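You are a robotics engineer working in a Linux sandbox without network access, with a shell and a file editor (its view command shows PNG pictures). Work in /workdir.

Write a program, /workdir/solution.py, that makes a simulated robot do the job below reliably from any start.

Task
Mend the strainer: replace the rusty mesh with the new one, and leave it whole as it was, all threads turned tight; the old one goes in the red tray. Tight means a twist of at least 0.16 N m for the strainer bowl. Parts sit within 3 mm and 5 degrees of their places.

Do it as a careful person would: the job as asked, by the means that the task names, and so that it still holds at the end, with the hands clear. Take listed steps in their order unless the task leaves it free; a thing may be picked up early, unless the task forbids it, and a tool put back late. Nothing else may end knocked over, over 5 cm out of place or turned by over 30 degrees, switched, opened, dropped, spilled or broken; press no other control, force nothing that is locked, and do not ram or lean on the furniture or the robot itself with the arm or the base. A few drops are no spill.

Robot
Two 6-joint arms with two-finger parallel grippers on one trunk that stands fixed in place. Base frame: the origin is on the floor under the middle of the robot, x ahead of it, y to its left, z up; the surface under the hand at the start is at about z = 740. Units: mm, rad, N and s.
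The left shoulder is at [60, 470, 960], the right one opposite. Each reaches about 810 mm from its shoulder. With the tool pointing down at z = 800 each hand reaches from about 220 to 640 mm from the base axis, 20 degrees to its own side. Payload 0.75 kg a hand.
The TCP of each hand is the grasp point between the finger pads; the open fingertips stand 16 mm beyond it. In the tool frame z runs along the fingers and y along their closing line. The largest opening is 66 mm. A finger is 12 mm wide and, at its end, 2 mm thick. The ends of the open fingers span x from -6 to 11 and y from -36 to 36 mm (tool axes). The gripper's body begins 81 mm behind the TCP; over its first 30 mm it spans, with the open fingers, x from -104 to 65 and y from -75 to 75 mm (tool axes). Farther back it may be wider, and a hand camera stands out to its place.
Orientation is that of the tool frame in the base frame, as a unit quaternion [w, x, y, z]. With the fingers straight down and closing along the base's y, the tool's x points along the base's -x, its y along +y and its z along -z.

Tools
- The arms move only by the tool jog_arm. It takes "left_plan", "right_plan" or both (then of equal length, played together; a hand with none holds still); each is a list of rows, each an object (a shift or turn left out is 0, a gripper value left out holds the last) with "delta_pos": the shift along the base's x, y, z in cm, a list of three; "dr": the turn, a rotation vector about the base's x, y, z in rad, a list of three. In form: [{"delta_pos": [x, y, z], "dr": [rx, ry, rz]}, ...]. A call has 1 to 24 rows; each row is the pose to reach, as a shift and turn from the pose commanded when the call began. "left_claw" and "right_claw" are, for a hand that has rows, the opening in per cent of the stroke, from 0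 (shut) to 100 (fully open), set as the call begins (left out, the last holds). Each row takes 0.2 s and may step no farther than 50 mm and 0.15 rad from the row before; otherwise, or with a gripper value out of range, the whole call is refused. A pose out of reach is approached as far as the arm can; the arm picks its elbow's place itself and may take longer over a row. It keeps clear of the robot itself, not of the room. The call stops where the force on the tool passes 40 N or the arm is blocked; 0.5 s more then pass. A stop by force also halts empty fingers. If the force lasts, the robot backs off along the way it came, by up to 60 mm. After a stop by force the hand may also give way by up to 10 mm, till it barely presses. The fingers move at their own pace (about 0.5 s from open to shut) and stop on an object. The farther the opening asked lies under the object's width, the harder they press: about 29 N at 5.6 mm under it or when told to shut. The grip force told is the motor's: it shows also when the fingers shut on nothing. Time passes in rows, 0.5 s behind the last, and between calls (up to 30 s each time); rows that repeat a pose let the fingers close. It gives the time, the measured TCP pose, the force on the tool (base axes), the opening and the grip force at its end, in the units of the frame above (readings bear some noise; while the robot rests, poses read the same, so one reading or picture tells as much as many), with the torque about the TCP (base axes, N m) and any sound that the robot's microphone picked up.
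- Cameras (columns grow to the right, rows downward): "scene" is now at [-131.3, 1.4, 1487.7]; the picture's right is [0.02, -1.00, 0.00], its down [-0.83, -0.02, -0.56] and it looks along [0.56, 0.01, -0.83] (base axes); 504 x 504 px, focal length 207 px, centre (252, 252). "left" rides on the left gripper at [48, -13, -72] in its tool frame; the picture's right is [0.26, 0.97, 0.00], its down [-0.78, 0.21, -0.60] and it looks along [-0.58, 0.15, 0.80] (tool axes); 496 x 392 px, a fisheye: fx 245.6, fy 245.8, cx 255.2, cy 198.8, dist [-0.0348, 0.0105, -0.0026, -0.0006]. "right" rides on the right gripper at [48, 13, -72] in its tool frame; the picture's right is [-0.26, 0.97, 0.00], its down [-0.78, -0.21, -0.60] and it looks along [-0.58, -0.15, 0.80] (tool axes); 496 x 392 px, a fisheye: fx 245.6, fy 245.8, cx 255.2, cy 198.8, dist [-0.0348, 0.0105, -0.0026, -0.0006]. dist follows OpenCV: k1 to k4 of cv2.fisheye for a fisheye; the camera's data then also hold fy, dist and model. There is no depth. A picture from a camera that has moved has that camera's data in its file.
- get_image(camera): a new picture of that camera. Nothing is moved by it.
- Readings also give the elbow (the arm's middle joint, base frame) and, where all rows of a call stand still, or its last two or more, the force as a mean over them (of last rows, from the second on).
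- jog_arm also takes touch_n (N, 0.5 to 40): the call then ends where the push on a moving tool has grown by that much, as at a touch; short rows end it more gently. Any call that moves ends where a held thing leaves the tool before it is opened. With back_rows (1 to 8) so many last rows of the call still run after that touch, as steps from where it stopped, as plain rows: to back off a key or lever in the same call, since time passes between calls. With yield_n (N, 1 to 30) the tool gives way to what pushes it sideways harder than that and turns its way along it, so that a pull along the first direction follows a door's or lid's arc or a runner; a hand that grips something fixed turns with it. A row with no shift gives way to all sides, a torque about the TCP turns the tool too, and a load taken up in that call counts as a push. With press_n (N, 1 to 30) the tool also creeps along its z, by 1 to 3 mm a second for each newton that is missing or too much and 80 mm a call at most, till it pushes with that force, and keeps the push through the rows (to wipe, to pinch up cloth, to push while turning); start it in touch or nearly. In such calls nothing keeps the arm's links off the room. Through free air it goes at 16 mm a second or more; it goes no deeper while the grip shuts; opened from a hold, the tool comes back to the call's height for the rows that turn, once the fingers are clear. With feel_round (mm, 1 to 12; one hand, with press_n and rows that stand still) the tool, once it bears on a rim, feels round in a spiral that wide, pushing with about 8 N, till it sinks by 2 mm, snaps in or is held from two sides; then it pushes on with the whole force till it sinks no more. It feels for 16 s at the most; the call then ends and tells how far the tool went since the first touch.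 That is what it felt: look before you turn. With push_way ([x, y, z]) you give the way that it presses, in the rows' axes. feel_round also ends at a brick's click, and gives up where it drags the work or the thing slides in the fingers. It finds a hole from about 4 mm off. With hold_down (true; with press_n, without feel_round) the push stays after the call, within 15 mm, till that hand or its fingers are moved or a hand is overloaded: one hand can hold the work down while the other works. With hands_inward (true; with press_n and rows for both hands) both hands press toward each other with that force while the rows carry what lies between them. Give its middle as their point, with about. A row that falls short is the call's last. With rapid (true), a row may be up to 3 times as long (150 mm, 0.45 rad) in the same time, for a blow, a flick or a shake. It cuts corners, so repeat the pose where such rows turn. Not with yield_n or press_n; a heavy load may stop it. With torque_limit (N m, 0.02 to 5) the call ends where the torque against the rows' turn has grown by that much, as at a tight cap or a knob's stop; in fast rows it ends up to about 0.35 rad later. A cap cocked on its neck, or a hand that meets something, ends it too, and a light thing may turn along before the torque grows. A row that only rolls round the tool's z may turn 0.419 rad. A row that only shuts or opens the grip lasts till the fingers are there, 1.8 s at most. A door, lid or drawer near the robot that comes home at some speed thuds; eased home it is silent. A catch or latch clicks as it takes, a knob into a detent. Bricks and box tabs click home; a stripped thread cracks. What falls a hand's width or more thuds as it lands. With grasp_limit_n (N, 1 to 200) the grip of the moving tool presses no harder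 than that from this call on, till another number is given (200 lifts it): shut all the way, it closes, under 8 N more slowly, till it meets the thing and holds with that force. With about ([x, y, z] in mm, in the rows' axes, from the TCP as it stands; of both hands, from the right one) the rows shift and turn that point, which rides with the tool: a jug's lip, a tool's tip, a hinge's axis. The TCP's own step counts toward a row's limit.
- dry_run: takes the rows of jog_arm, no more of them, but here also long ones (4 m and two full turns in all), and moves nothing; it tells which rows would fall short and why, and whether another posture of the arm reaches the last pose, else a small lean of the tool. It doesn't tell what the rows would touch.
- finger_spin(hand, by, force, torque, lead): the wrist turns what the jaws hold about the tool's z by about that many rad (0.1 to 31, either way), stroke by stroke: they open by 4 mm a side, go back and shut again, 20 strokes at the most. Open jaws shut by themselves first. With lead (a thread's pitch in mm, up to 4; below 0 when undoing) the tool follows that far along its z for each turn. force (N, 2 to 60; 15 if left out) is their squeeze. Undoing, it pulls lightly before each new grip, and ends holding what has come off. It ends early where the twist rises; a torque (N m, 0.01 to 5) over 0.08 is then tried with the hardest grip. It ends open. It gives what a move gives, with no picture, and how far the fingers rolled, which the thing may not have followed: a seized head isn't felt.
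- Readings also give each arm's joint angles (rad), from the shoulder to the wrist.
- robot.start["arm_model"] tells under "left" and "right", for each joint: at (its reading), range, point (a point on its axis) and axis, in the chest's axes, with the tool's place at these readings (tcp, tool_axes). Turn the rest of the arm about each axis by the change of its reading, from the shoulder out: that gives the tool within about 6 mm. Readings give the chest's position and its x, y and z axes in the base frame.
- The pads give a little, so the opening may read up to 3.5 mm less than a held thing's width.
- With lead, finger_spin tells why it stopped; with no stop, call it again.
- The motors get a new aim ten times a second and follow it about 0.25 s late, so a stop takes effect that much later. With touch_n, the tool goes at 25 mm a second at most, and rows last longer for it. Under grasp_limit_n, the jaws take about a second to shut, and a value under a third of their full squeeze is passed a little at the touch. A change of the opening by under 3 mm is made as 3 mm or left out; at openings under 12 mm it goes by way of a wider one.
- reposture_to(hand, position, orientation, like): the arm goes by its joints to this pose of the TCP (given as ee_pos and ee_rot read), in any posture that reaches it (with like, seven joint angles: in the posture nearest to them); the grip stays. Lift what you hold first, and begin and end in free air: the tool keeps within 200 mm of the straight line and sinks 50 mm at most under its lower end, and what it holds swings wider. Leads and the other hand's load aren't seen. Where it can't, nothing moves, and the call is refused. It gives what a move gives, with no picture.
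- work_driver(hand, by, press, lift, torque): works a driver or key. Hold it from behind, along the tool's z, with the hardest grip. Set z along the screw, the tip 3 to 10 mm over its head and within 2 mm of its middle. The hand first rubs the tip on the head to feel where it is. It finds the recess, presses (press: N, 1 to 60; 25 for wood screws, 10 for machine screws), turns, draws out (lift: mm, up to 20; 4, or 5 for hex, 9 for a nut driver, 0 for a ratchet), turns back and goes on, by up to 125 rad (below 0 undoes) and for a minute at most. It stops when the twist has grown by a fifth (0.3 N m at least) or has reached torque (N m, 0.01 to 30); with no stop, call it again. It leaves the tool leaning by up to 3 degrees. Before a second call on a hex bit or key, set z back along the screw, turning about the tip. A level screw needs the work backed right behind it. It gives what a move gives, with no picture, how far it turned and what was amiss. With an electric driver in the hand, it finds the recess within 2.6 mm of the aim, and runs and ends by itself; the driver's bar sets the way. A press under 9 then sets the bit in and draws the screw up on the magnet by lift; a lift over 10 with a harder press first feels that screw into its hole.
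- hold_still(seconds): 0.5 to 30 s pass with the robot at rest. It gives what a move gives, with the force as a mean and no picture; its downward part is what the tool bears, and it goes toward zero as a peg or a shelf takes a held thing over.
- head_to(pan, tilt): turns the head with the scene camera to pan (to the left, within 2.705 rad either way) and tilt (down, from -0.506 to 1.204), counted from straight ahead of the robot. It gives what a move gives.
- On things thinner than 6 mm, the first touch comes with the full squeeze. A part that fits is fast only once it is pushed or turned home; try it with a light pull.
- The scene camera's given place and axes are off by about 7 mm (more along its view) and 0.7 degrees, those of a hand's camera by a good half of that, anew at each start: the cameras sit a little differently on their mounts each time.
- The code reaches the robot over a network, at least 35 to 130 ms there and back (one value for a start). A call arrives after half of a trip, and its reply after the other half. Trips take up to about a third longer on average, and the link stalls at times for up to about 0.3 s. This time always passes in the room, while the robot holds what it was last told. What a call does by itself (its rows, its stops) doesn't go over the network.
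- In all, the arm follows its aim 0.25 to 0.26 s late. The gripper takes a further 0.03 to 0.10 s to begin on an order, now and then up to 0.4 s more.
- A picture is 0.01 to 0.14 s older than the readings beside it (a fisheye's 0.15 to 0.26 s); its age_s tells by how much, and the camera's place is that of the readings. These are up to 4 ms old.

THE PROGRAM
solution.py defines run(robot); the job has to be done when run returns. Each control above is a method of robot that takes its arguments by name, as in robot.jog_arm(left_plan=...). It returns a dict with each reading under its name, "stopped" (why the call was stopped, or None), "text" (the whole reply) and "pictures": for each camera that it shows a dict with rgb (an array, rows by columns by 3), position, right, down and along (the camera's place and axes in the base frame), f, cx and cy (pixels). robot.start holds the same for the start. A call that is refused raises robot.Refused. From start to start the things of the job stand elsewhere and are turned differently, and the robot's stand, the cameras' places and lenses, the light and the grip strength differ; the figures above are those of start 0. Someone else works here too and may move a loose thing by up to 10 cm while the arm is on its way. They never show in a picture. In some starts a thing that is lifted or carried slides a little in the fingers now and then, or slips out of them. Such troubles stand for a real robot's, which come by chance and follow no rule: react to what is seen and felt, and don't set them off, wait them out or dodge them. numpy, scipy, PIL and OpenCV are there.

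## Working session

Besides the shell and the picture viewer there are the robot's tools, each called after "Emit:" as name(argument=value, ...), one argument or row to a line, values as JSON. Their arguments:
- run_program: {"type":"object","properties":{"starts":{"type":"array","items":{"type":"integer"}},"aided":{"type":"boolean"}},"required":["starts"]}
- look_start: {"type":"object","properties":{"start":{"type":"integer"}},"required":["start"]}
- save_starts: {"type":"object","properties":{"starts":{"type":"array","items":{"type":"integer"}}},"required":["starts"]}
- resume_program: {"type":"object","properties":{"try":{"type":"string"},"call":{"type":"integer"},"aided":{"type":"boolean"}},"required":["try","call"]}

Start 0 reads:
clock: 0.0
left_ee_pos: [337.2, 104.0, 998.2]
left_ee_rot: [-0.005, 0.002, 1.0, 0.008]
left_ft_force: [0.0, 0.5, 0.6]
left_moment: [-0.01, 0.0, -0.02]
left_grip_width: 66.0
left_finger_force: 0.1
left_joint angles: [0.923, 0.368, 0.0, 1.271, -0.002, 1.52, 0.918]
left_elbow: [159.1, 340.0, 1218.0]
right_ee_pos: [328.6, -258.5, 1105.0]
right_ee_rot: [-0.004, -0.001, 1.0, -0.004]
right_ft_force: [0.1, -0.8, -0.9]
right_moment: [0.0, 0.01, -0.04]
right_grip_width: 66.0
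right_finger_force: 0.1
right_joint angles: [0.668, -0.04, 0.0, 1.47, -0.002, 1.726, 0.667]
right_elbow: [96.8, -441.0, 1262.0]
chest position: [-0.2, -0.1, 960.0]
chest axes: [[1.0, 0.0004, 0.0], [-0.0004, 1.0, 0.0], [0.0, 0.0, 1.0]]
head pan, tilt: [0.019, 0.976]
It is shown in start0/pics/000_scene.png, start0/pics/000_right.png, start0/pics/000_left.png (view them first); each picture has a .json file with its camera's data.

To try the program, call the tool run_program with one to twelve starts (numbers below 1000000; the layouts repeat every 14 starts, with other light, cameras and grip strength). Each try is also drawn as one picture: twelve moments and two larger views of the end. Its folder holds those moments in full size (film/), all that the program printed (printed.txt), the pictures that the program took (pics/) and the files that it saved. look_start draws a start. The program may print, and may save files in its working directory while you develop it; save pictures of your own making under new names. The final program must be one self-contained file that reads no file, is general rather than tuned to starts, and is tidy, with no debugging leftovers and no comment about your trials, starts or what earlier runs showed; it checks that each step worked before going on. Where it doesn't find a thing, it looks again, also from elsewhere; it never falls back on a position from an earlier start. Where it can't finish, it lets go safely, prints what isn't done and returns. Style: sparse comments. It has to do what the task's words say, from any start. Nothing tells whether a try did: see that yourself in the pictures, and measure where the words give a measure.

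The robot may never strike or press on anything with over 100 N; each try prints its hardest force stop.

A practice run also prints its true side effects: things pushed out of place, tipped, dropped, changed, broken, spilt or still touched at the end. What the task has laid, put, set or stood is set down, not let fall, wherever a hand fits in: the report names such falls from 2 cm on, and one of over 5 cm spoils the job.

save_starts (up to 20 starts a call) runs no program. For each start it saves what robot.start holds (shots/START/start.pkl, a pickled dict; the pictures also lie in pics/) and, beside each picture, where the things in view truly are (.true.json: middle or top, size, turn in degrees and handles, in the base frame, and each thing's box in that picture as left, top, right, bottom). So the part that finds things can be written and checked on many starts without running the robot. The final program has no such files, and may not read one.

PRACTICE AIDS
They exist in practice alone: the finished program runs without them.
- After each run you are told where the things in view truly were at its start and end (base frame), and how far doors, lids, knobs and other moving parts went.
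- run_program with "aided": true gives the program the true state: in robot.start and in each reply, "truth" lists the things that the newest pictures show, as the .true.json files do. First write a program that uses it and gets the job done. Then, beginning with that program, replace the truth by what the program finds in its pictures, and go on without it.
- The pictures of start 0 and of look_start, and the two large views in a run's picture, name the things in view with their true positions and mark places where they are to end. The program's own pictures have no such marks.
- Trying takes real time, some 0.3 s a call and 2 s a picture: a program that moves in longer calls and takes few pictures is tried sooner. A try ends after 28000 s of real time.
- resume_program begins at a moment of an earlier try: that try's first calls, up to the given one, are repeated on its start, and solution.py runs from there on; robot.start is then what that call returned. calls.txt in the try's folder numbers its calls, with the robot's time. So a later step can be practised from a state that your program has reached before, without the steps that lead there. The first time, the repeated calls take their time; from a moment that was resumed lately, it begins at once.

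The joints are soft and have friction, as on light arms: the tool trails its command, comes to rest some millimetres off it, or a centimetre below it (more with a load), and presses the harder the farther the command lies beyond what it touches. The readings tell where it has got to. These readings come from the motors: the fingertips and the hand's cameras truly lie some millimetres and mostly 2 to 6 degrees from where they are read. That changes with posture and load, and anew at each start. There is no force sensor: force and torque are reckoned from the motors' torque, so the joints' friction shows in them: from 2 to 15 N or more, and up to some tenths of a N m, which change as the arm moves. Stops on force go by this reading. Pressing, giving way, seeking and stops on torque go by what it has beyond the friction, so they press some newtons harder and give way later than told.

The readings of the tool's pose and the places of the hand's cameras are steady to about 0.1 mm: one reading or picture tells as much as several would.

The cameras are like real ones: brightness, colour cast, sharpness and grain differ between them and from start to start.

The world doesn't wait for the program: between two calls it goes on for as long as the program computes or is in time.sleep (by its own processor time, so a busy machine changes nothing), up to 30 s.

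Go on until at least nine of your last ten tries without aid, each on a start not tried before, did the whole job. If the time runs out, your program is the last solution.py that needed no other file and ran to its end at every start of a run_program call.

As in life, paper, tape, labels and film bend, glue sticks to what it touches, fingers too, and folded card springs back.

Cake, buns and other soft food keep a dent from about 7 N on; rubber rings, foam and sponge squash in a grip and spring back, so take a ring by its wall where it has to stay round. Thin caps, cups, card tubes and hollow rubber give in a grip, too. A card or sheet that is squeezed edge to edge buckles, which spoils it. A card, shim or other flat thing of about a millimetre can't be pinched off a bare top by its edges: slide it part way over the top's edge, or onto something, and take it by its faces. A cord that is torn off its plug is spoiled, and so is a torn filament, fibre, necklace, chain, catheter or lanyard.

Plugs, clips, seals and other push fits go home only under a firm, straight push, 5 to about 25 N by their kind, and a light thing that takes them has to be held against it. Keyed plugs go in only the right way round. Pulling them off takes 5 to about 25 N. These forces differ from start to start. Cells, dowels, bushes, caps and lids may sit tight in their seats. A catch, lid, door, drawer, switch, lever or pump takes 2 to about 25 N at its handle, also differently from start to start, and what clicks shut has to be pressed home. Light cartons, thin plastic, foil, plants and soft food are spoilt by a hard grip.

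```bash
cd /workdir; ls -laR . | head -50; cat start0/pics/*.json; nproc; free -g; python3 -c "import cv2, scipy, numpy; print(cv2.__version__, scipy.__version__, numpy.__version__)"
```

```text
.:
total 16
drwxr-xr-x  4 agent agent 4096 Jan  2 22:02 .
drwxr-xr-x 22 root  root  4096 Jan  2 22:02 ..
drwxr-xr-x  2 agent agent 4096 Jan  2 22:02 pics
drwxr-xr-x  3 agent agent 4096 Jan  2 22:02 start0

./pics:
total 8
drwxr-xr-x 2 agent agent 4096 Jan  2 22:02 .
drwxr-xr-x 4 agent agent 4096 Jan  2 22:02 ..

./start0:
total 12
drwxr-xr-x 3 agent agent 4096 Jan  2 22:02 .
drwxr-xr-x 4 agent agent 4096 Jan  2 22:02 ..
drwxr-xr-x 2 agent agent 4096 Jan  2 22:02 pics

./start0/pics:
total 996
drwxr-xr-x 2 agent agent   4096 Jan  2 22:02 .
drwxr-xr-x 3 agent agent   4096 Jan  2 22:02 ..
-rw-r--r-- 1 agent agent    273 Jan  1  1970 000_left.json
-rw-r--r-- 1 agent agent 315056 Jan  1  1970 000_left.png
-rw-r--r-- 1 agent agent    277 Jan  1  1970 000_right.json
-rw-r--r-- 1 agent agent 297220 Jan  1  1970 000_right.png
-rw-r--r-- 1 agent agent    194 Jan  1  1970 000_scene.json
-rw-r--r-- 1 agent agent 383220 Jan  1  1970 000_scene.png
{"position": [289.5, 89.3, 1070.5], "right": [-0.2531, 0.9673, 0.0179], "down": [0.7822, 0.1937, 0.5922], "along": [0.5693, 0.1639, -0.8055], "f": 245.6, "cx": 255.2, "cy": 198.8, "fy": 245.8, "dist": [-0.0348, 0.0105, -0.0026, -0.0006], "model": "fisheye", "age_s": 0.218}{"position": [280.6, -244.8, 1177.9], "right": [0.2541, 0.9672, -0.0103], "down": [0.7813, -0.1989, 0.5917], "along": [0.5701, -0.1584, -0.8061], "f": 245.6, "cx": 255.2, "cy": 198.8, "fy": 245.8, "dist": [-0.0348, 0.0105, -0.0026, -0.0006], "model": "fisheye", "age_s": 0.182}{"position": [-131.3, 1.4, 1487.7], "right": [0.0199, -0.9998, 0.0], "down": [-0.8279, -0.0164, -0.5607], "along":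 [0.5606, 0.0111, -0.828], "f": 206.9, "cx": 252.0, "cy": 252.0, "age_s": 0.047}2
               total        used        free      shared  buff/cache   available
Mem:               3           0           3           0           0           3
Swap:              0           0           0
4.12.0 1.16.1 2.3.5
```

View /workdir/start0/pics/000_scene.png

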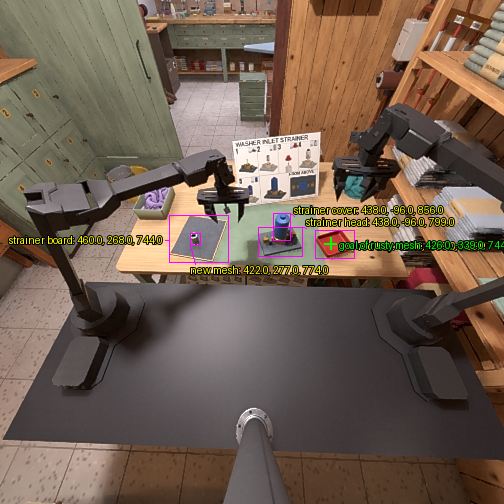

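View /workdir/start0/pics/000_right.png

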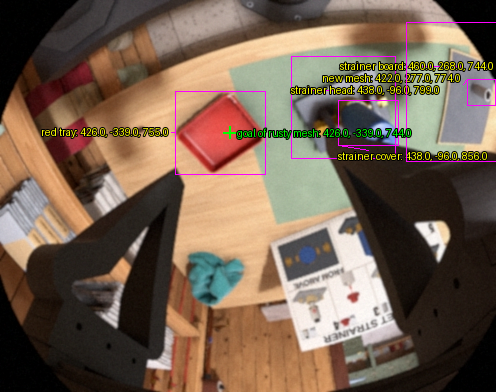

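View /workdir/start0/pics/000_left.png

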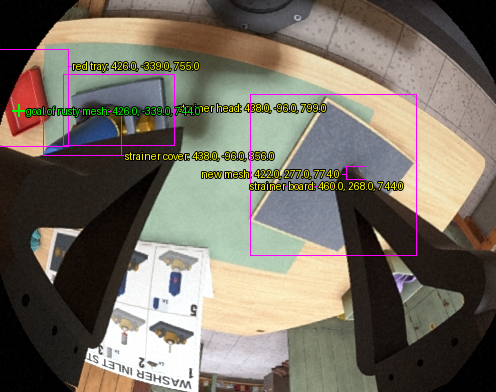

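Emit:
save_starts(
  starts=[0,1,2,3,4,5,6,7,8,9,10,11,12,13],
)

```text
shots/0: start.pkl, pics/000_scene.true.json, pics/000_right.true.json, pics/000_left.true.json
shots/1: start.pkl, pics/000_scene.true.json, pics/000_right.true.json, pics/000_left.true.json
shots/2: start.pkl, pics/000_scene.true.json, pics/000_right.true.json, pics/000_left.true.json
shots/3: start.pkl, pics/000_scene.true.json, pics/000_right.true.json, pics/000_left.true.json
shots/4: start.pkl, pics/000_scene.true.json, pics/000_right.true.json, pics/000_left.true.json
shots/5: start.pkl, pics/000_scene.true.json, pics/000_right.true.json, pics/000_left.true.json
shots/6: start.pkl, pics/000_scene.true.json, pics/000_right.true.json, pics/000_left.true.json
shots/7: start.pkl, pics/000_scene.true.json, pics/000_right.true.json, pics/000_left.true.json
shots/8: start.pkl, pics/000_scene.true.json, pics/000_right.true.json, pics/000_left.true.json
shots/9: start.pkl, pics/000_scene.true.json, pics/000_right.true.json, pics/000_left.true.json
shots/10: start.pkl, pics/000_scene.true.json, pics/000_right.true.json, pics/000_left.true.json
shots/11: start.pkl, pics/000_scene.true.json, pics/000_right.true.json, pics/000_left.true.json
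shots/12: start.pkl, pics/000_scene.true.json, pics/000_right.true.json, pics/000_left.true.json
shots/13: start.pkl, pics/000_scene.true.json, pics/000_right.true.json, pics/000_left.true.json
```

```bash
cd /workdir; ls; ls shots/0 shots/0/pics; cat shots/0/pics/*.true.json
```

```text
pics
shots
start0
shots/0:
pics
start.pkl

shots/0/pics:
000_left.json
000_left.png
000_left.true.json
000_right.json
000_right.png
000_right.true.json
000_scene.json
000_scene.png
000_scene.true.json
{"time_s": 0.0, "things": [{"name": "strainer head", "centre": [438.0, -96.0, 799.0], "size": [170.0, 120.0, 119.0], "yaw": -75.0, "tilt": 0, "foot_top_z": [740.0, 859.0], "box": [63, 74, 174, 145]}, {"name": "new mesh", "centre": [422.0, 277.0, 774.0], "size": [30.0, 30.0, 52.0], "yaw": 112.0, "tilt": 0, "foot_top_z": [748.0, 800.0], "box": [346, 166, 365, 179]}, {"name": "strainer cover", "centre": [438.0, -96.0, 856.0], "size": [58.0, 58.0, 116.0], "yaw": -75.0, "tilt": 0, "foot_top_z": [798.0, 914.0], "box": [43, 111, 121, 155]}, {"name": "scrap", "top": [426.0, -339.0, 744.0], "size": [124.0, 104.0], "yaw": -69.0}, {"name": "strainer board", "centre": [460.0, 268.0, 744.0], "size": [200.0, 240.0, 8.0], "yaw": -100.0, "tilt": 0, "foot_top_z": [740.0, 748.0], "box": [250, 94, 416, 255]}, {"name": "red tray", "centre": [426.0, -339.0, 755.0], "size": [130.0, 110.0, 30.0], "yaw": -69.0, "tilt": 0, "foot_top_z": [740.0, 770.0], "box": [-10, 49, 68, 146]}]}{"time_s": 0.0, "things": [{"name": "strainer head", "centre": [438.0, -96.0, 799.0], "size": [170.0, 120.0, 119.0], "yaw": -75.0, "tilt": 0, "foot_top_z": [740.0, 859.0], "box": [291, 56, 395, 158]}, {"name": "new mesh", "centre": [422.0, 277.0, 774.0], "size": [30.0, 30.0, 52.0], "yaw": 112.0, "tilt": 0, "foot_top_z": [748.0, 800.0], "box":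 [467, 79, 495, 105]}, {"name": "strainer cover", "centre": [438.0, -96.0, 856.0], "size": [58.0, 58.0, 116.0], "yaw": -75.0, "tilt": 0, "foot_top_z": [798.0, 914.0], "box": [338, 100, 398, 145]}, {"name": "scrap", "top": [426.0, -339.0, 744.0], "size": [124.0, 104.0], "yaw": -69.0}, {"name": "strainer board", "centre": [460.0, 268.0, 744.0], "size": [200.0, 240.0, 8.0], "yaw": -100.0, "tilt": 0, "foot_top_z": [740.0, 748.0], "box": [406, 22, 517, 161]}, {"name": "red tray", "centre": [426.0, -339.0, 755.0], "size": [130.0, 110.0, 30.0], "yaw": -69.0, "tilt": 0, "foot_top_z": [740.0, 770.0], "box": [175, 91, 265, 174]}]}{"time_s": 0.0, "things": [{"name": "strainer head", "centre": [438.0, -96.0, 799.0], "size": [170.0, 120.0, 119.0], "yaw": -75.0, "tilt": 0, "foot_top_z": [740.0, 859.0], "box": [258, 227, 302, 256]}, {"name": "new mesh", "centre": [422.0, 277.0, 774.0], "size": [30.0, 30.0, 52.0], "yaw": 112.0, "tilt": 0, "foot_top_z": [748.0, 800.0], "box": [190, 233, 200, 245]}, {"name": "strainer cover", "centre": [438.0, -96.0, 856.0], "size": [58.0, 58.0, 116.0], "yaw": -75.0, "tilt": 0, "foot_top_z": [798.0, 914.0], "box": [273, 213, 290, 240]}, {"name": "scrap", "top": [426.0, -339.0, 744.0], "size": [124.0, 104.0], "yaw": -69.0}, {"name": "strainer board", "centre": [460.0, 268.0, 744.0], "size": [200.0, 240.0, 8.0], "yaw": -100.0, "tilt": 0, "foot_top_z": [740.0, 748.0], "box": [169, 215, 228, 262]}, {"name": "red tray", "centre": [426.0, -339.0, 755.0], "size": [130.0, 110.0, 30.0], "yaw": -69.0, "tilt": 0, "foot_top_z": [740.0, 770.0], "box": [315, 230, 354, 258]}]}
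```

```bash
cd /workdir; cat > /tmp/a.py <<'E'
import json,pickle,numpy as np
from PIL import Image
for s in range(14):
    t=json.load(open(f'shots/{s}/pics/000_scene.true.json'))
    print(s, '; '.join(f"{x['name']} {x.get('centre',x.get('top'))} {x['size']} {x['yaw']}" for x in t['things'] if x['name']!='scrap'))
d=pickle.load(open('shots/0/start.pkl','rb'))
for k,v in d.items():
    if k!='pictures': print(k,v)
print({k:{a:(b if a!='rgb' else b.shape) for a,b in v.items()} for k,v in d['pictures'].items()})
ims=[]
for s in range(14):
    im=Image.open(f'shots/{s}/pics/000_scene.png').convert('RGB').crop((112,120,392,300)).resize((560,360),Image.LANCZOS)
    ims.append(im)
W=Image.new('RGB',(560*3,360*5))
for i,im in enumerate(ims): W.paste(im,((i%3)*560,(i//3)*360))
W.save('/tmp/m.png')
E
python3 /tmp/a.py
```

```text
0 strainer head [438.0, -96.0, 799.0] [170.0, 120.0, 119.0] -75.0; new mesh [422.0, 277.0, 774.0] [30.0, 30.0, 52.0] 112.0; strainer cover [438.0, -96.0, 856.0] [58.0, 58.0, 116.0] -75.0; strainer board [460.0, 268.0, 744.0] [200.0, 240.0, 8.0] -100.0; red tray [426.0, -339.0, 755.0] [130.0, 110.0, 30.0] -69.0
1 strainer head [497.0, -147.0, 799.0] [170.0, 120.0, 119.0] -165.0; new mesh [519.0, 122.0, 774.0] [30.0, 30.0, 52.0] 180.0; strainer cover [497.0, -147.0, 856.0] [58.0, 58.0, 116.0] -165.0; red tray [419.0, -397.0, 755.0] [130.0, 110.0, 30.0] -71.0; strainer board [500.0, 189.0, 744.0] [200.0, 240.0, 8.0] -89.0
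2 strainer head [384.0, -101.0, 799.0] [170.0, 120.0, 119.0] -143.0; new mesh [358.0, 218.0, 774.0] [30.0, 30.0, 52.0] 162.0; strainer cover [384.0, -101.0, 856.0] [58.0, 58.0, 116.0] -143.0; red tray [376.0, -346.0, 755.0] [130.0, 110.0, 30.0] -76.0; strainer board [466.0, 267.0, 744.0] [200.0, 240.0, 8.0] -88.0
3 strainer head [392.0, -11.0, 799.0] [170.0, 120.0, 119.0] -121.0; new mesh [288.0, 210.0, 754.0] [30.0, 30.0, 52.0] -82.0; strainer cover [392.0, -11.0, 856.0] [58.0, 58.0, 116.0] -121.0; strainer board [438.0, 260.0, 744.0] [200.0, 240.0, 8.0] -82.0; red tray [351.0, -342.0, 755.0] [130.0, 110.0, 30.0] -57.0Traceback (most recent call last):
  File "/tmp/a.py", line 5, in <module>
    print(s, '; '.join(f"{x['name']} {x.get('centre',x.get('top'))} {x['size']} {x['yaw']}" for x in t['things'] if x['name']!='scrap'))
             ~~~~~~~~~^^^^^^^^^^^^^^^^^^^^^^^^^^^^^^^^^^^^^^^^^^^^^^^^^^^^^^^^^^^^^^^^^^^^^^^^^^^^^^^^^^^^^^^^^^^^^^^^^^^^^^^^^^^^^^^^^
  File "/tmp/a.py", line 5, in <genexpr>
    print(s, '; '.join(f"{x['name']} {x.get('centre',x.get('top'))} {x['size']} {x['yaw']}" for x in t['things'] if x['name']!='scrap'))
                                                                     ~^^^^^^^^
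KeyError: 'size'
```

View /tmp/m.png

```text
The path /tmp/m.png does not exist. Please provide a valid path.
```

```bash
cd /workdir; sed -i "s/{x\['size'\]} {x\['yaw'\]}/{x.get('size')} {x.get('yaw')} tilt{x.get('tilt')}/" /tmp/a.py; python3 /tmp/a.py; cat shots/4/pics/000_scene.true.json
```

```text
0 strainer head [438.0, -96.0, 799.0] [170.0, 120.0, 119.0] -75.0 tilt0; new mesh [422.0, 277.0, 774.0] [30.0, 30.0, 52.0] 112.0 tilt0; strainer cover [438.0, -96.0, 856.0] [58.0, 58.0, 116.0] -75.0 tilt0; strainer board [460.0, 268.0, 744.0] [200.0, 240.0, 8.0] -100.0 tilt0; red tray [426.0, -339.0, 755.0] [130.0, 110.0, 30.0] -69.0 tilt0
1 strainer head [497.0, -147.0, 799.0] [170.0, 120.0, 119.0] -165.0 tilt0; new mesh [519.0, 122.0, 774.0] [30.0, 30.0, 52.0] 180.0 tilt0; strainer cover [497.0, -147.0, 856.0] [58.0, 58.0, 116.0] -165.0 tilt0; red tray [419.0, -397.0, 755.0] [130.0, 110.0, 30.0] -71.0 tilt0; strainer board [500.0, 189.0, 744.0] [200.0, 240.0, 8.0] -89.0 tilt0
2 strainer head [384.0, -101.0, 799.0] [170.0, 120.0, 119.0] -143.0 tilt0; new mesh [358.0, 218.0, 774.0] [30.0, 30.0, 52.0] 162.0 tilt0; strainer cover [384.0, -101.0, 856.0] [58.0, 58.0, 116.0] -143.0 tilt0; red tray [376.0, -346.0, 755.0] [130.0, 110.0, 30.0] -76.0 tilt0; strainer board [466.0, 267.0, 744.0] [200.0, 240.0, 8.0] -88.0 tilt0
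3 strainer head [392.0, -11.0, 799.0] [170.0, 120.0, 119.0] -121.0 tilt0; new mesh [288.0, 210.0, 754.0] [30.0, 30.0, 52.0] -82.0 tilt90; strainer cover [392.0, -11.0, 856.0] [58.0, 58.0, 116.0] -121.0 tilt0; strainer board [438.0, 260.0, 744.0] [200.0, 240.0, 8.0] -82.0 tilt0; red tray [351.0, -342.0, 755.0] [130.0, 110.0, 30.0] -57.0 tilt0
4 strainer head [382.0, -98.0, 799.0] [170.0, 120.0, 119.0] -92.0 tilt0; new mesh [252.0, 197.0, 774.0] [30.0, 30.0, 52.0] 95.0 tilt0; strainer cover [382.0, -98.0, 856.0] [58.0, 58.0, 116.0] -92.0 tilt0; red tray [266.0, -345.0, 755.0] [130.0, 110.0, 30.0] -82.0 tilt0; strainer board [291.0, 231.0, 744.0] [200.0, 240.0, 8.0] -72.0 tilt0; teal t-shirt [690.0, -513.0, 770.0] None None tiltNone; banded pack of pillowcases [278.0, -786.0, 967.0] [216.0, 170.0, 35.0] 179.0 tilt0; banded pack of pillowcases [278.0, -786.0, 932.0] [216.0, 170.0, 35.0] -178.0 tilt0; leaflet [648.0, 69.0, 873.0] [420.0, 193.0, 265.0] -109.0 tilt0; banded pack of pillowcases [277.0, -786.0, 897.0] [216.0, 170.0, 35.0] -178.0 tilt0
5 strainer head [359.0, -150.0, 799.0] [170.0, 120.0, 119.0] -45.0 tilt0; new mesh [373.0, 214.0, 774.0] [30.0, 30.0, 52.0] 71.0 tilt0; strainer cover [359.0, -150.0, 856.0] [58.0, 58.0, 116.0] -45.0 tilt0; red tray [403.0, -370.0, 755.0] [130.0, 110.0, 30.0] -100.0 tilt0; strainer board [462.0, 190.0, 744.0] [200.0, 240.0, 8.0] -80.0 tilt0
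6 strainer head [438.0, -94.0, 799.0] [170.0, 120.0, 119.0] -123.0 tilt0; new mesh [432.0, 219.0, 774.0] [30.0, 30.0, 52.0] -54.0 tilt0; strainer cover [438.0, -94.0, 856.0] [58.0, 58.0, 116.0] -123.0 tilt0; red tray [307.0, -320.0, 755.0] [130.0, 110.0, 30.0] -92.0 tilt0; strainer board [479.0, 244.0, 744.0] [200.0, 240.0, 8.0] -88.0 tilt0; leaflet [750.0, 11.0, 873.0] [420.0, 193.0, 265.0] -93.0 tilt0
7 strainer head [493.0, -66.0, 799.0] [170.0, 120.0, 119.0] -149.0 tilt0; new mesh [424.0, 264.0, 774.0] [30.0, 30.0, 52.0] -14.0 tilt0; strainer cover [493.0, -66.0, 856.0] [58.0, 58.0, 116.0] -149.0 tilt0; strainer board [476.0, 253.0, 744.0] [200.0, 240.0, 8.0] -75.0 tilt0; red tray [384.0, -363.0, 755.0] [130.0, 110.0, 30.0] -111.0 tilt0
8 strainer head [377.0, -51.0, 799.0] [170.0, 120.0, 119.0] -38.0 tilt0; new mesh [412.0, 267.0, 774.0] [30.0, 30.0, 52.0] 146.0 tilt0; strainer cover [377.0, -51.0, 856.0] [58.0, 58.0, 116.0] -38.0 tilt0; red tray [385.0, -307.0, 755.0] [130.0, 110.0, 30.0] -100.0 tilt0; strainer board [439.0, 258.0, 744.0] [200.0, 240.0, 8.0] -69.0 tilt0
9 strainer head [443.0, -48.0, 799.0] [170.0, 120.0, 119.0] -118.0 tilt0; new mesh [411.0, 213.0, 774.0] [30.0, 30.0, 52.0] 141.0 tilt0; strainer cover [443.0, -48.0, 856.0] [58.0, 58.0, 116.0] -118.0 tilt0; red tray [453.0, -400.0, 755.0] [130.0, 110.0, 30.0] -103.0 tilt0; strainer board [524.0, 196.0, 744.0] [200.0, 240.0, 8.0] -91.0 tilt0
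10 strainer head [370.0, -13.0, 799.0] [170.0, 120.0, 119.0] -114.0 tilt0; new mesh [373.0, 277.0, 774.0] [30.0, 30.0, 52.0] 6.0 tilt0; strainer cover [370.0, -13.0, 856.0] [58.0, 58.0, 116.0] -114.0 tilt0; red tray [419.0, -372.0, 755.0] [130.0, 110.0, 30.0] -61.0 tilt0; strainer board [396.0, 234.0, 744.0] [200.0, 240.0, 8.0] -101.0 tilt0
11 strainer head [391.0, -60.0, 799.0] [170.0, 120.0, 119.0] -116.0 tilt0; new mesh [356.0, 167.0, 774.0] [30.0, 30.0, 52.0] 12.0 tilt0; strainer cover [391.0, -60.0, 856.0] [58.0, 58.0, 116.0] -116.0 tilt0; strainer board [346.0, 236.0, 744.0] [200.0, 240.0, 8.0] -82.0 tilt0; red tray [290.0, -352.0, 755.0] [130.0, 110.0, 30.0] -94.0 tilt0; leaflet [687.0, -45.0, 873.0] [420.0, 193.0, 265.0] -76.0 tilt0
12 strainer head [305.0, -24.0, 799.0] [170.0, 120.0, 119.0] -96.0 tilt0; new mesh [263.0, 169.0, 774.0] [30.0, 30.0, 52.0] 140.0 tilt0; strainer cover [305.0, -24.0, 856.0] [58.0, 58.0, 116.0] -96.0 tilt0; strainer board [363.0, 238.0, 744.0] [200.0, 240.0, 8.0] -88.0 tilt0; leaflet [650.0, 7.0, 873.0] [420.0, 193.0, 265.0] -84.0 tilt0; red tray [317.0, -357.0, 755.0] [130.0, 110.0, 30.0] -52.0 tilt0
13 strainer head [499.0, -131.0, 799.0] [170.0, 120.0, 119.0] -59.0 tilt0; new mesh [403.0, 60.0, 774.0] [30.0, 30.0, 52.0] -58.0 tilt0; strainer cover [499.0, -131.0, 856.0] [58.0, 58.0, 116.0] -59.0 tilt0; red tray [468.0, -418.0, 755.0] [130.0, 110.0, 30.0] -59.0 tilt0; strainer board [457.0, 138.0, 744.0] [200.0, 240.0, 8.0] -92.0 tilt0
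stopped None
text clock: 0.0
left_ee_pos: [337.2, 104.0, 998.2]
left_ee_rot: [-0.005, 0.002, 1.0, 0.008]
left_ft_force: [0.0, 0.5, 0.6]
left_moment: [-0.01, 0.0, -0.02]
left_grip_width: 66.0
left_finger_force: 0.1
left_joint angles: [0.923, 0.368, 0.0, 1.271, -0.002, 1.52, 0.918]
left_elbow: [159.1, 340.0, 1218.0]
right_ee_pos: [328.6, -258.5, 1105.0]
right_ee_rot: [-0.004, -0.001, 1.0, -0.004]
right_ft_force: [0.1, -0.8, -0.9]
right_moment: [0.0, 0.01, -0.04]
right_grip_width: 66.0
right_finger_force: 0.1
right_joint angles: [0.668, -0.04, 0.0, 1.47, -0.002, 1.726, 0.667]
right_elbow: [96.8, -441.0, 1262.0]
chest position: [-0.2, -0.1, 960.0]
chest axes: [[1.0, 0.0004, 0.0], [-0.0004, 1.0, 0.0], [0.0, 0.0, 1.0]]
head pan, tilt: [0.019, 0.976]
clock 0.0
left_ee_pos [337.2, 104.0, 998.2]
left_ee_rot [-0.005, 0.002, 1.0, 0.008]
left_ft_force [0.0, 0.5, 0.6]
left_moment [-0.01, 0.0, -0.02]
left_grip_width 66.0
left_finger_force 0.1
left_joint angles [0.923, 0.368, 0.0, 1.271, -0.002, 1.52, 0.918]
left_elbow [159.1, 340.0, 1218.0]
right_ee_pos [328.6, -258.5, 1105.0]
right_ee_rot [-0.004, -0.001, 1.0, -0.004]
right_ft_force [0.1, -0.8, -0.9]
right_moment [0.0, 0.01, -0.04]
right_grip_width 66.0
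right_finger_force 0.1
right_joint angles [0.668, -0.04, 0.0, 1.47, -0.002, 1.726, 0.667]
right_elbow [96.8, -441.0, 1262.0]
chest position [-0.2, -0.1, 960.0]
chest axes [[1.0, 0.0004, 0.0], [-0.0004, 1.0, 0.0], [0.0, 0.0, 1.0]]
head pan, tilt [0.019, 0.976]
arm_model {'left': {'at': [0.92328, 0.36844, 0.0, 1.27112, -0.00105, 1.52088, 0.91857], 'range': [[-3.05433, 3.05433], [-1.81514, 1.22173], [0.0, 0.0], [0.03491, 3.10669], [-3.05433, 3.05433], [-1.8326, 2.19911], [-3.05433, 3.05433]], 'point': [[60.0, 470.0, -48.0], [60.0, 470.0, 0.0], [60.0, 470.0, 0.0], [158.7, 339.5, 258.4], [279.0, 180.4, 244.7], [339.2, 100.8, 237.8], [338.1, 102.4, 133.1]], 'axis': [[0.0, 0.0, -1.0], [0.7976, 0.6032, 0.0], [0.0, 0.0, 0.0], [0.7976, 0.6032, 0.0], [-0.6018, 0.7957, 0.0686], [0.7976, 0.6032, 0.0011], [0.0104, -0.0156, 0.9998]], 'slides': [False, False, False, False, False, False, False], 'tcp': [337.2, 103.9, 38.1], 'tool_axes': [[-0.9999, 0.0039, 0.0097], [0.0041, 0.9999, 0.0156], [-0.0096, 0.0156, -0.9998]]}, 'right': {'at': [0.66776, -0.04084, 0.0, 1.46992, -0.0014, 1.72543, 0.66584], 'range': [[-3.05433, 3.05433], [-1.81514, 1.22173], [0.0, 0.0], [0.03491, 3.10669], [-3.05433, 3.05433], [-1.8326, 2.19911], [-3.05433, 3.05433]], 'point': [[60.0, -470.0, -48.1], [60.0, -470.0, 0.0], [60.0, -470.0, 0.0], [97.1, -440.7, 302.2], [252.6, -318.1, 330.4], [330.3, -256.8, 344.5], [329.3, -257.8, 239.8]], 'axis': [[0.0, 0.0, 1.0], [-0.6193, 0.7852, 0.0], [0.0, 0.0, 0.0], [-0.6193, 0.7852, 0.0], [0.7773, 0.6131, 0.1412], [-0.6191, 0.7853, -0.0014], [-0.0093, -0.0091, -0.9999]], 'slides': [False, False, False, False, False, False, False], 'tcp': [328.5, -258.6, 144.8], 'tool_axes': [[-1.0, -0.0009, 0.0086], [-0.0009, 1.0, -0.0091], [-0.0085, -0.0091, -0.9999]]}}
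{'scene': {'position': array([-1.3130e+02,  1.4000e+00,  1.4877e+03]), 'right': array([ 0.0199, -0.9998,  0.    ]), 'down': array([-0.8279, -0.0164, -0.5607]), 'along': array([ 0.5606,  0.0111, -0.828 ]), 'f': 206.9, 'cx': 252.0, 'cy': 252.0, 'age_s': 0.047, 'rgb': (504, 504, 3)}, 'right': {'position': array([ 280.6, -244.8, 1177.9]), 'right': array([ 0.2541,  0.9672, -0.0103]), 'down': array([ 0.7813, -0.1989,  0.5917]), 'along': array([ 0.5701, -0.1584, -0.8061]), 'f': 245.6, 'cx': 255.2, 'cy': 198.8, 'fy': 245.8, 'dist': array([-0.0348,  0.0105, -0.0026, -0.0006]), 'model': 'fisheye', 'age_s': 0.182, 'rgb': (392, 496, 3)}, 'left': {'position': array([ 289.5,   89.3, 1070.5]), 'right': array([-0.2531,  0.9673,  0.0179]), 'down': array([0.7822, 0.1937, 0.5922]), 'along': array([ 0.5693,  0.1639, -0.8055]), 'f': 245.6, 'cx': 255.2, 'cy': 198.8, 'fy': 245.8, 'dist': array([-0.0348,  0.0105, -0.0026, -0.0006]), 'model': 'fisheye', 'age_s': 0.218, 'rgb': (392, 496, 3)}}
{"time_s": 0.0, "things": [{"name": "strainer head", "centre": [382.0, -98.0, 799.0], "size": [170.0, 120.0, 119.0], "yaw": -92.0, "tilt": 0, "foot_top_z": [740.0, 859.0], "box": [238, 254, 277, 279]}, {"name": "new mesh", "centre": [252.0, 197.0, 774.0], "size": [30.0, 30.0, 52.0], "yaw": 95.0, "tilt": 0, "foot_top_z": [748.0, 800.0], "box": [182, 290, 193, 303]}, {"name": "strainer cover", "centre": [382.0, -98.0, 856.0], "size": [58.0, 58.0, 116.0], "yaw": -92.0, "tilt": 0, "foot_top_z": [798.0, 914.0], "box": [250, 240, 264, 265]}, {"name": "scrap", "top": [266.0, -345.0, 744.0], "size": [124.0, 104.0], "yaw": -82.0}, {"name": "red tray", "centre": [266.0, -345.0, 755.0], "size": [130.0, 110.0, 30.0], "yaw": -82.0, "tilt": 0, "foot_top_z": [740.0, 770.0], "box": [298, 268, 337, 295]}, {"name": "strainer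 board", "centre": [291.0, 231.0, 744.0], "size": [200.0, 240.0, 8.0], "yaw": -72.0, "tilt": 0, "foot_top_z": [740.0, 748.0], "box": [153, 263, 212, 311]}, {"name": "teal t-shirt", "centre": [690.0, -513.0, 770.0], "corners": [[585.0, -546.0, 744.0], [703.0, -589.0, 804.0], [785.0, -511.0, 766.0], [648.0, -417.0, 745.0]], "top_z": 840.0, "own_corners": [[636.0, -529.0, 741.0], [648.0, -467.0, 741.0], [672.0, -417.0, 741.0], [735.0, -531.0, 741.0]], "lies_open": 0.21, "neck": [678.0, -462.0, 773.0], "box": [304, 200, 336, 229]}, {"name": "banded pack of pillowcases", "centre": [278.0, -786.0, 967.0], "size": [216.0, 170.0, 35.0], "yaw": 179.0, "tilt": 0, "foot_top_z": [950.0, 985.0], "box": [406, 216, 494, 265]}, {"name": "banded pack of pillowcases", "centre": [278.0, -786.0, 932.0], "size": [216.0, 170.0, 35.0], "yaw": -178.0, "tilt": 0, "foot_top_z": [915.0, 950.0], "box": [400, 225, 483, 271]}, {"name": "leaflet", "centre": [648.0, 69.0, 873.0], "size": [420.0, 193.0, 265.0], "yaw": -109.0, "tilt": 0, "foot_top_z": [740.0, 1005.0], "box": [173, 175, 261, 249]}, {"name": "banded pack of pillowcases", "centre": [277.0, -786.0, 897.0], "size": [216.0, 170.0, 35.0], "yaw": -178.0, "tilt": 0, "foot_top_z": [880.0, 915.0], "box": [395, 231, 475, 276]}]}
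```

View /tmp/m.png

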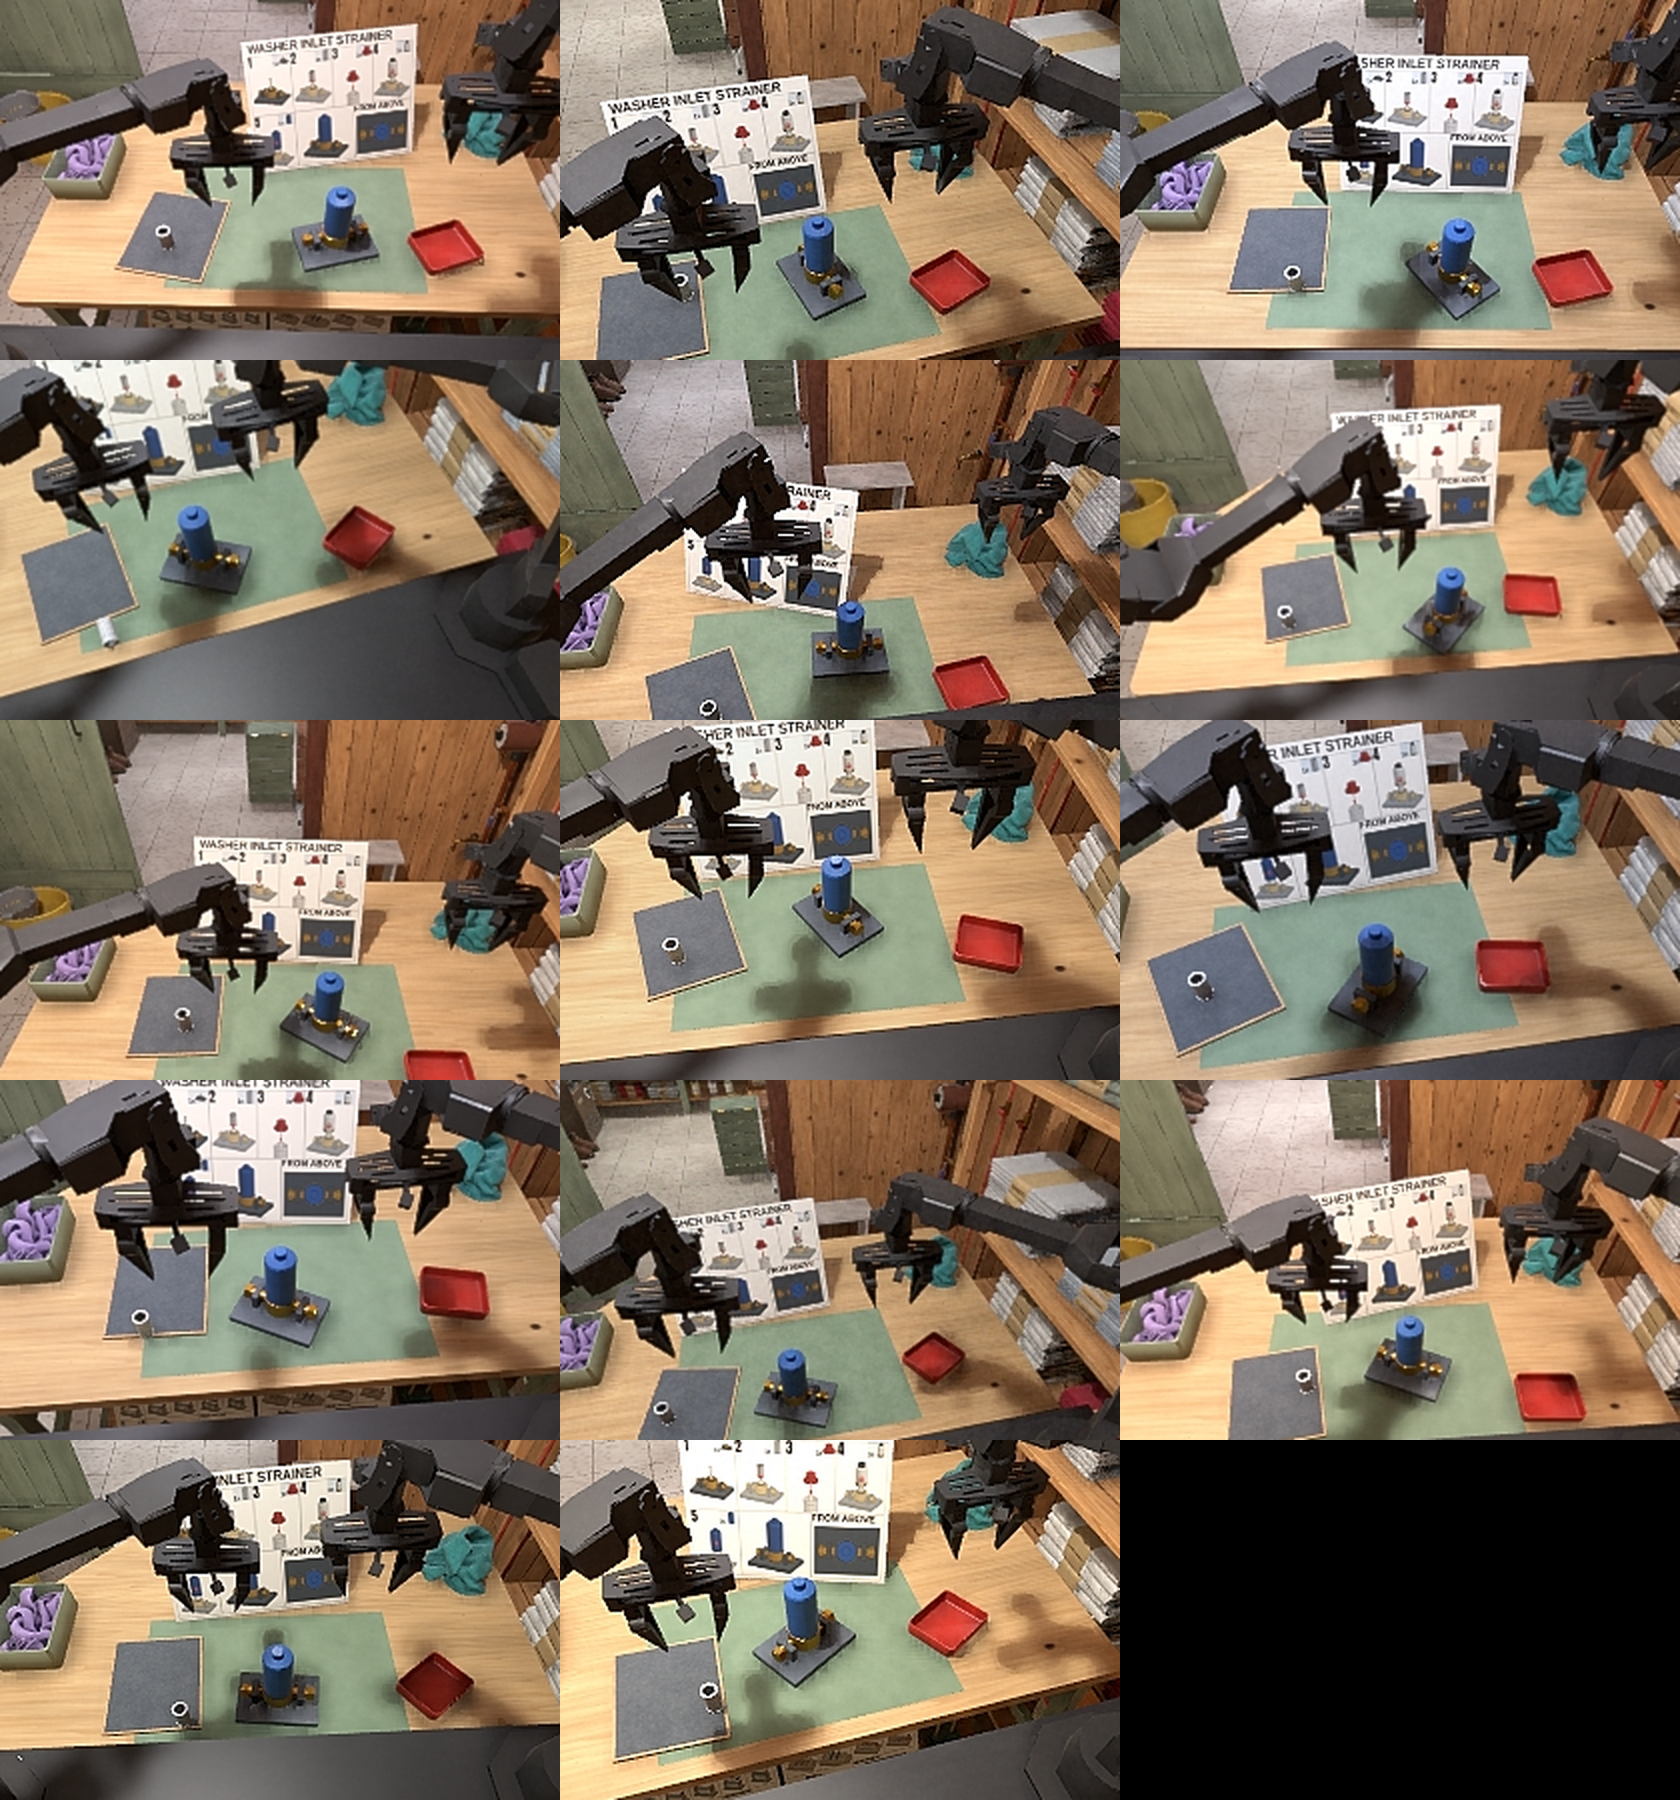

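```bash
cd /workdir; cat > solution.py <<'E'
import numpy as np
from scipy.spatial.transform import Rotation as Rot
from PIL import Image

def R_of(q):
    return Rot.from_quat([q[1],q[2],q[3],q[0]])

def run(robot):
    st = robot.start
    print(st.get('truth'))
    cmd = {h:[np.array(st[h+'_ee_pos']), R_of(st[h+'_ee_rot'])] for h in ('left','right')}
    def move(h,p,R,**kw):
        p0,R0 = cmd[h]
        d = np.array(p)-p0; rv=(R*R0.inv()).as_rotvec()
        n = int(max(1,np.ceil(np.linalg.norm(d)/40),np.ceil(np.linalg.norm(rv)/0.13)))
        rows=[{'delta_pos':list(d*(i+1)/n/10),'dr':list(rv*(i+1)/n)} for i in range(n)]
        r=robot.jog_arm(**{h+'_plan':rows},**kw)
        cmd[h]=[np.array(p,float),R]
        print(h,p,r['stopped'],r[h+'_ee_pos'],r[h+'_ee_rot'], list(r.get('pictures',{}).keys()))
        return r
    D=Rot.from_quat([0,1,0,0])
    r=move('left',[340,250,1000],D)
    print(r['text'])
    r=robot.get_image(camera='scene')
    print(r['text'])
    Rf=Rot.from_rotvec([0,-0.6,0])*D
    for p in ([560,-50,980],[600,-130,980],[600,30,980],[590,-130,900],[590,30,900]):
        r=move('right',p,Rf)
        r=robot.get_image(camera='right')
    print(r['text'])
E
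cat shots/0/pics/000_scene.json; python3 - <<'E'
from PIL import Image
im=Image.open('/workdir/shots/13/pics/000_scene.png').crop((160,100,290,230)).resize((910,910),Image.LANCZOS); im.save('/tmp/m.png')
E
```

```text
{"position": [-131.3, 1.4, 1487.7], "right": [0.0199, -0.9998, 0.0], "down": [-0.8279, -0.0164, -0.5607], "along": [0.5606, 0.0111, -0.828], "f": 206.9, "cx": 252.0, "cy": 252.0, "age_s": 0.047}
```

View /tmp/m.png

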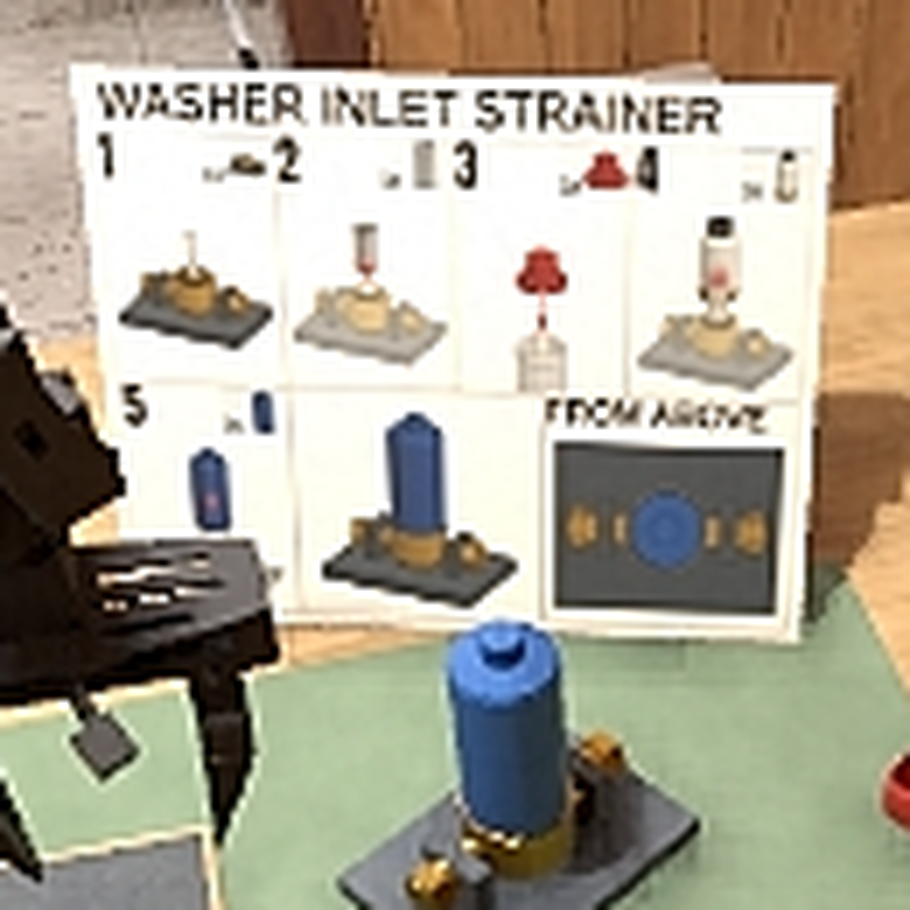

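```bash
cd /workdir; python3 - <<'E'
s=open('solution.py').read()
s=s.replace("Rf=Rot.from_rotvec([0,-0.6,0])*D","Rf=Rot.from_rotvec([0,-0.31,0])*D")
s=s.replace("([560,-50,980],[600,-130,980],[600,30,980],[590,-130,900],[590,30,900])","([520,0,990],[620,-140,950],[620,-60,950],[620,30,950],[620,120,950],[560,120,850],[560,30,850])")
open('solution.py','w').write(s)
E
```

```text
(no output)
```

Emit:
run_program(
  starts=[12],
  aided=true,
)

```text
start 12: the program ran to its end; ended at 12 s after 16 calls; force stops 0; side effects: none; picture: runs/002_start12/film.png
truly, at the start (base frame, mm): strainer head middle [305.0, -24.0, 799.0], turned -96.0 degrees; new mesh middle [263.0, 169.0, 774.0], turned 140.0 degrees; strainer cover middle [305.0, -24.0, 856.0], turned -96.0 degrees; scrap top [317.0, -357.0, 744.0], turned -52.0 degrees; strainer board middle [363.0, 238.0, 744.0], turned -88.0 degrees; leaflet middle [650.0, 7.0, 873.0], turned -84.0 degrees; red tray middle [317.0, -357.0, 755.0], turned -52.0 degrees
truly, at the end (base frame, mm): strainer head middle [305.0, -24.0, 799.0], turned -96.0 degrees; new mesh middle [263.0, 169.0, 774.0], turned 140.0 degrees; strainer cover middle [305.0, -24.0, 856.0], turned -96.0 degrees; scrap top [317.0, -357.0, 744.0], turned -52.0 degrees; red tray middle [317.0, -357.0, 755.0], turned -52.0 degrees; strainer board middle [363.0, 238.0, 744.0], turned -88.0 degrees; leaflet middle [650.0, 7.0, 873.0], turned -84.0 degrees; teal t-shirt middle [690.0, -513.0, 770.0], its own corners (two of the hem, then the upper outer ends) [[636.0, -529.0, 741.0], [648.0, -467.0, 741.0], [672.0, -417.0, 741.0], [735.0, -531.0, 741.0]], the middle of its top edge [678.0, -462.0, 773.0], 21%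 lying open; purple towel middle [511.0, 518.0, 768.0], its own corners [[477.0, 557.0, 775.0], [449.0, 487.0, 803.0], [600.0, 462.0, 786.0], [602.0, 582.0, 757.0]], 19% lying open; green linen box middle [510.0, 520.0, 775.0], turned -90.0 degrees
[{'name': 'strainer head', 'centre': [305.0, -24.0, 799.0], 'size': [170.0, 120.0, 119.0], 'yaw': -96.0, 'tilt': 0, 'foot_top_z': [740.0, 859.0]}, {'name': 'new mesh', 'centre': [263.0, 169.0, 774.0], 'size': [30.0, 30.0, 52.0], 'yaw': 140.0, 'tilt': 0, 'foot_top_z': [748.0, 800.0]}, {'name': 'strainer cover', 'centre': [305.0, -24.0, 856.0], 'size': [58.0, 58.0, 116.0], 'yaw': -96.0, 'tilt': 0, 'foot_top_z': [798.0, 914.0]}, {'name': 'scrap', 'top': [317.0, -357.0, 744.0], 'size': [124.0, 104.0], 'yaw': -52.0}, {'name': 'strainer board', 'centre': [363.0, 238.0, 744.0], 'size': [200.0, 240.0, 8.0], 'yaw': -88.0, 'tilt': 0, 'foot_top_z': [740.0, 748.0]}, {'name': 'leaflet', 'centre': [650.0, 7.0, 873.0], 'size': [420.0, 193.0, 265.0], 'yaw': -84.0, 'tilt': 0, 'foot_top_z': [740.0, 1005.0]}, {'name': 'red tray', 'centre': [317.0, -357.0, 755.0], 'size': [130.0, 110.0, 30.0], 'yaw': -52.0, 'tilt': 0, 'foot_top_z': [740.0, 770.0]}]
left [340, 250, 1000] None [340.2, 248.9, 1001.9] [-0.004, -0.003, 1.0, 0.001] []
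clock: 1.6
left_ee_pos: [340.2, 248.9, 1001.9]
left_ee_rot: [-0.004, -0.003, 1.0, 0.001]
left_ft_force: [8.2, -6.7, 2.0]
left_moment: [0.2, 0.09, -0.01]
left_grip_width: 66.0
left_finger_force: 0.2
left_joint angles: [0.665, 0.014, 0.0, 1.749, 0.003, 1.386, 0.668]
left_elbow: [110.0, 429.9, 1258.9]
right_ee_pos: [312.5, -162.7, 1053.1]
right_ee_rot: [-0.007, -0.003, 1.0, -0.005]
right_ft_force: [-0.5, -0.8, -1.3]
right_moment: [-0.05, -0.06, -0.02]
right_grip_width: 66.0
right_finger_force: 0.0
right_joint angles: [0.881, 0.141, 0.0, 1.415, 0.003, 1.602, 0.876]
right_elbow: [124.1, -391.9, 1249.1]
left joints allow a turn about the tool's z of: [3.665, -2.269]
chest position: [0.1, -0.2, 959.9]
chest axes: [[1.0, 0.0, 0.0], [0.0, 1.0, 0.0], [0.0, 0.0, 1.0]]
head pan, tilt: [-0.054, 1.051]
taken
right [520, 0, 990] None [460.3, -43.9, 1004.8] [0.108, -0.003, 0.994, 0.0] []
right [620, -140, 950] None [563.7, -187.5, 953.9] [0.099, 0.003, 0.995, -0.005] []
right [620, -60, 950] None [561.6, -125.7, 971.0] [0.115, -0.003, 0.993, 0.008] []
right [620, 30, 950] None [560.3, -127.0, 964.0] [0.106, -0.003, 0.994, 0.002] []
right [620, 120, 950] None [559.7, -125.2, 963.5] [0.107, -0.002, 0.994, 0.002] []
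right [560, 120, 850] None [496.3, -126.8, 851.7] [0.099, -0.003, 0.995, -0.007] []
right [560, 30, 850] None [497.8, -217.0, 856.8] [0.101, 0.0, 0.995, -0.004] []
taken
```

```bash
cd /workdir; ls -R runs/002_start12; cat runs/002_start12/calls.txt | cut -c1-300
```

```text
runs/002_start12:
calls.txt
film
film.png
pics
printed.txt
solution.py

runs/002_start12/film:
00_0s.png
01_0s.png
02_2s.png
03_2s.png
04_2s.png
05_7s.png
06_7s.png
07_12s.png
08_12s.png
09_12s.png
10_12s.png
11_12s.png

runs/002_start12/pics:
000_left.json
000_left.png
000_right.json
000_right.png
000_scene.json
000_scene.png
002_scene.json
002_scene.png
004_right.json
004_right.png
006_right.json
006_right.png
009_right.json
009_right.png
011_right.json
011_right.png
013_right.json
013_right.png
015_right.json
015_right.png
018_right.json
018_right.png
1 1.6 s jog_arm
2 1.7 s get_image
3 3.7 s jog_arm
4 3.8 s get_image
5 5.6 s jog_arm
6 5.8 s get_image
7 7.0 s jog_arm
8 7.1 s get_image
9 8.0 s jog_arm
10 8.1 s get_image
11 9.0 s jog_arm
12 9.1 s get_image
13 10.8 s jog_arm
14 10.9 s get_image
15 12.2 s jog_arm
16 12.3 s get_image
```

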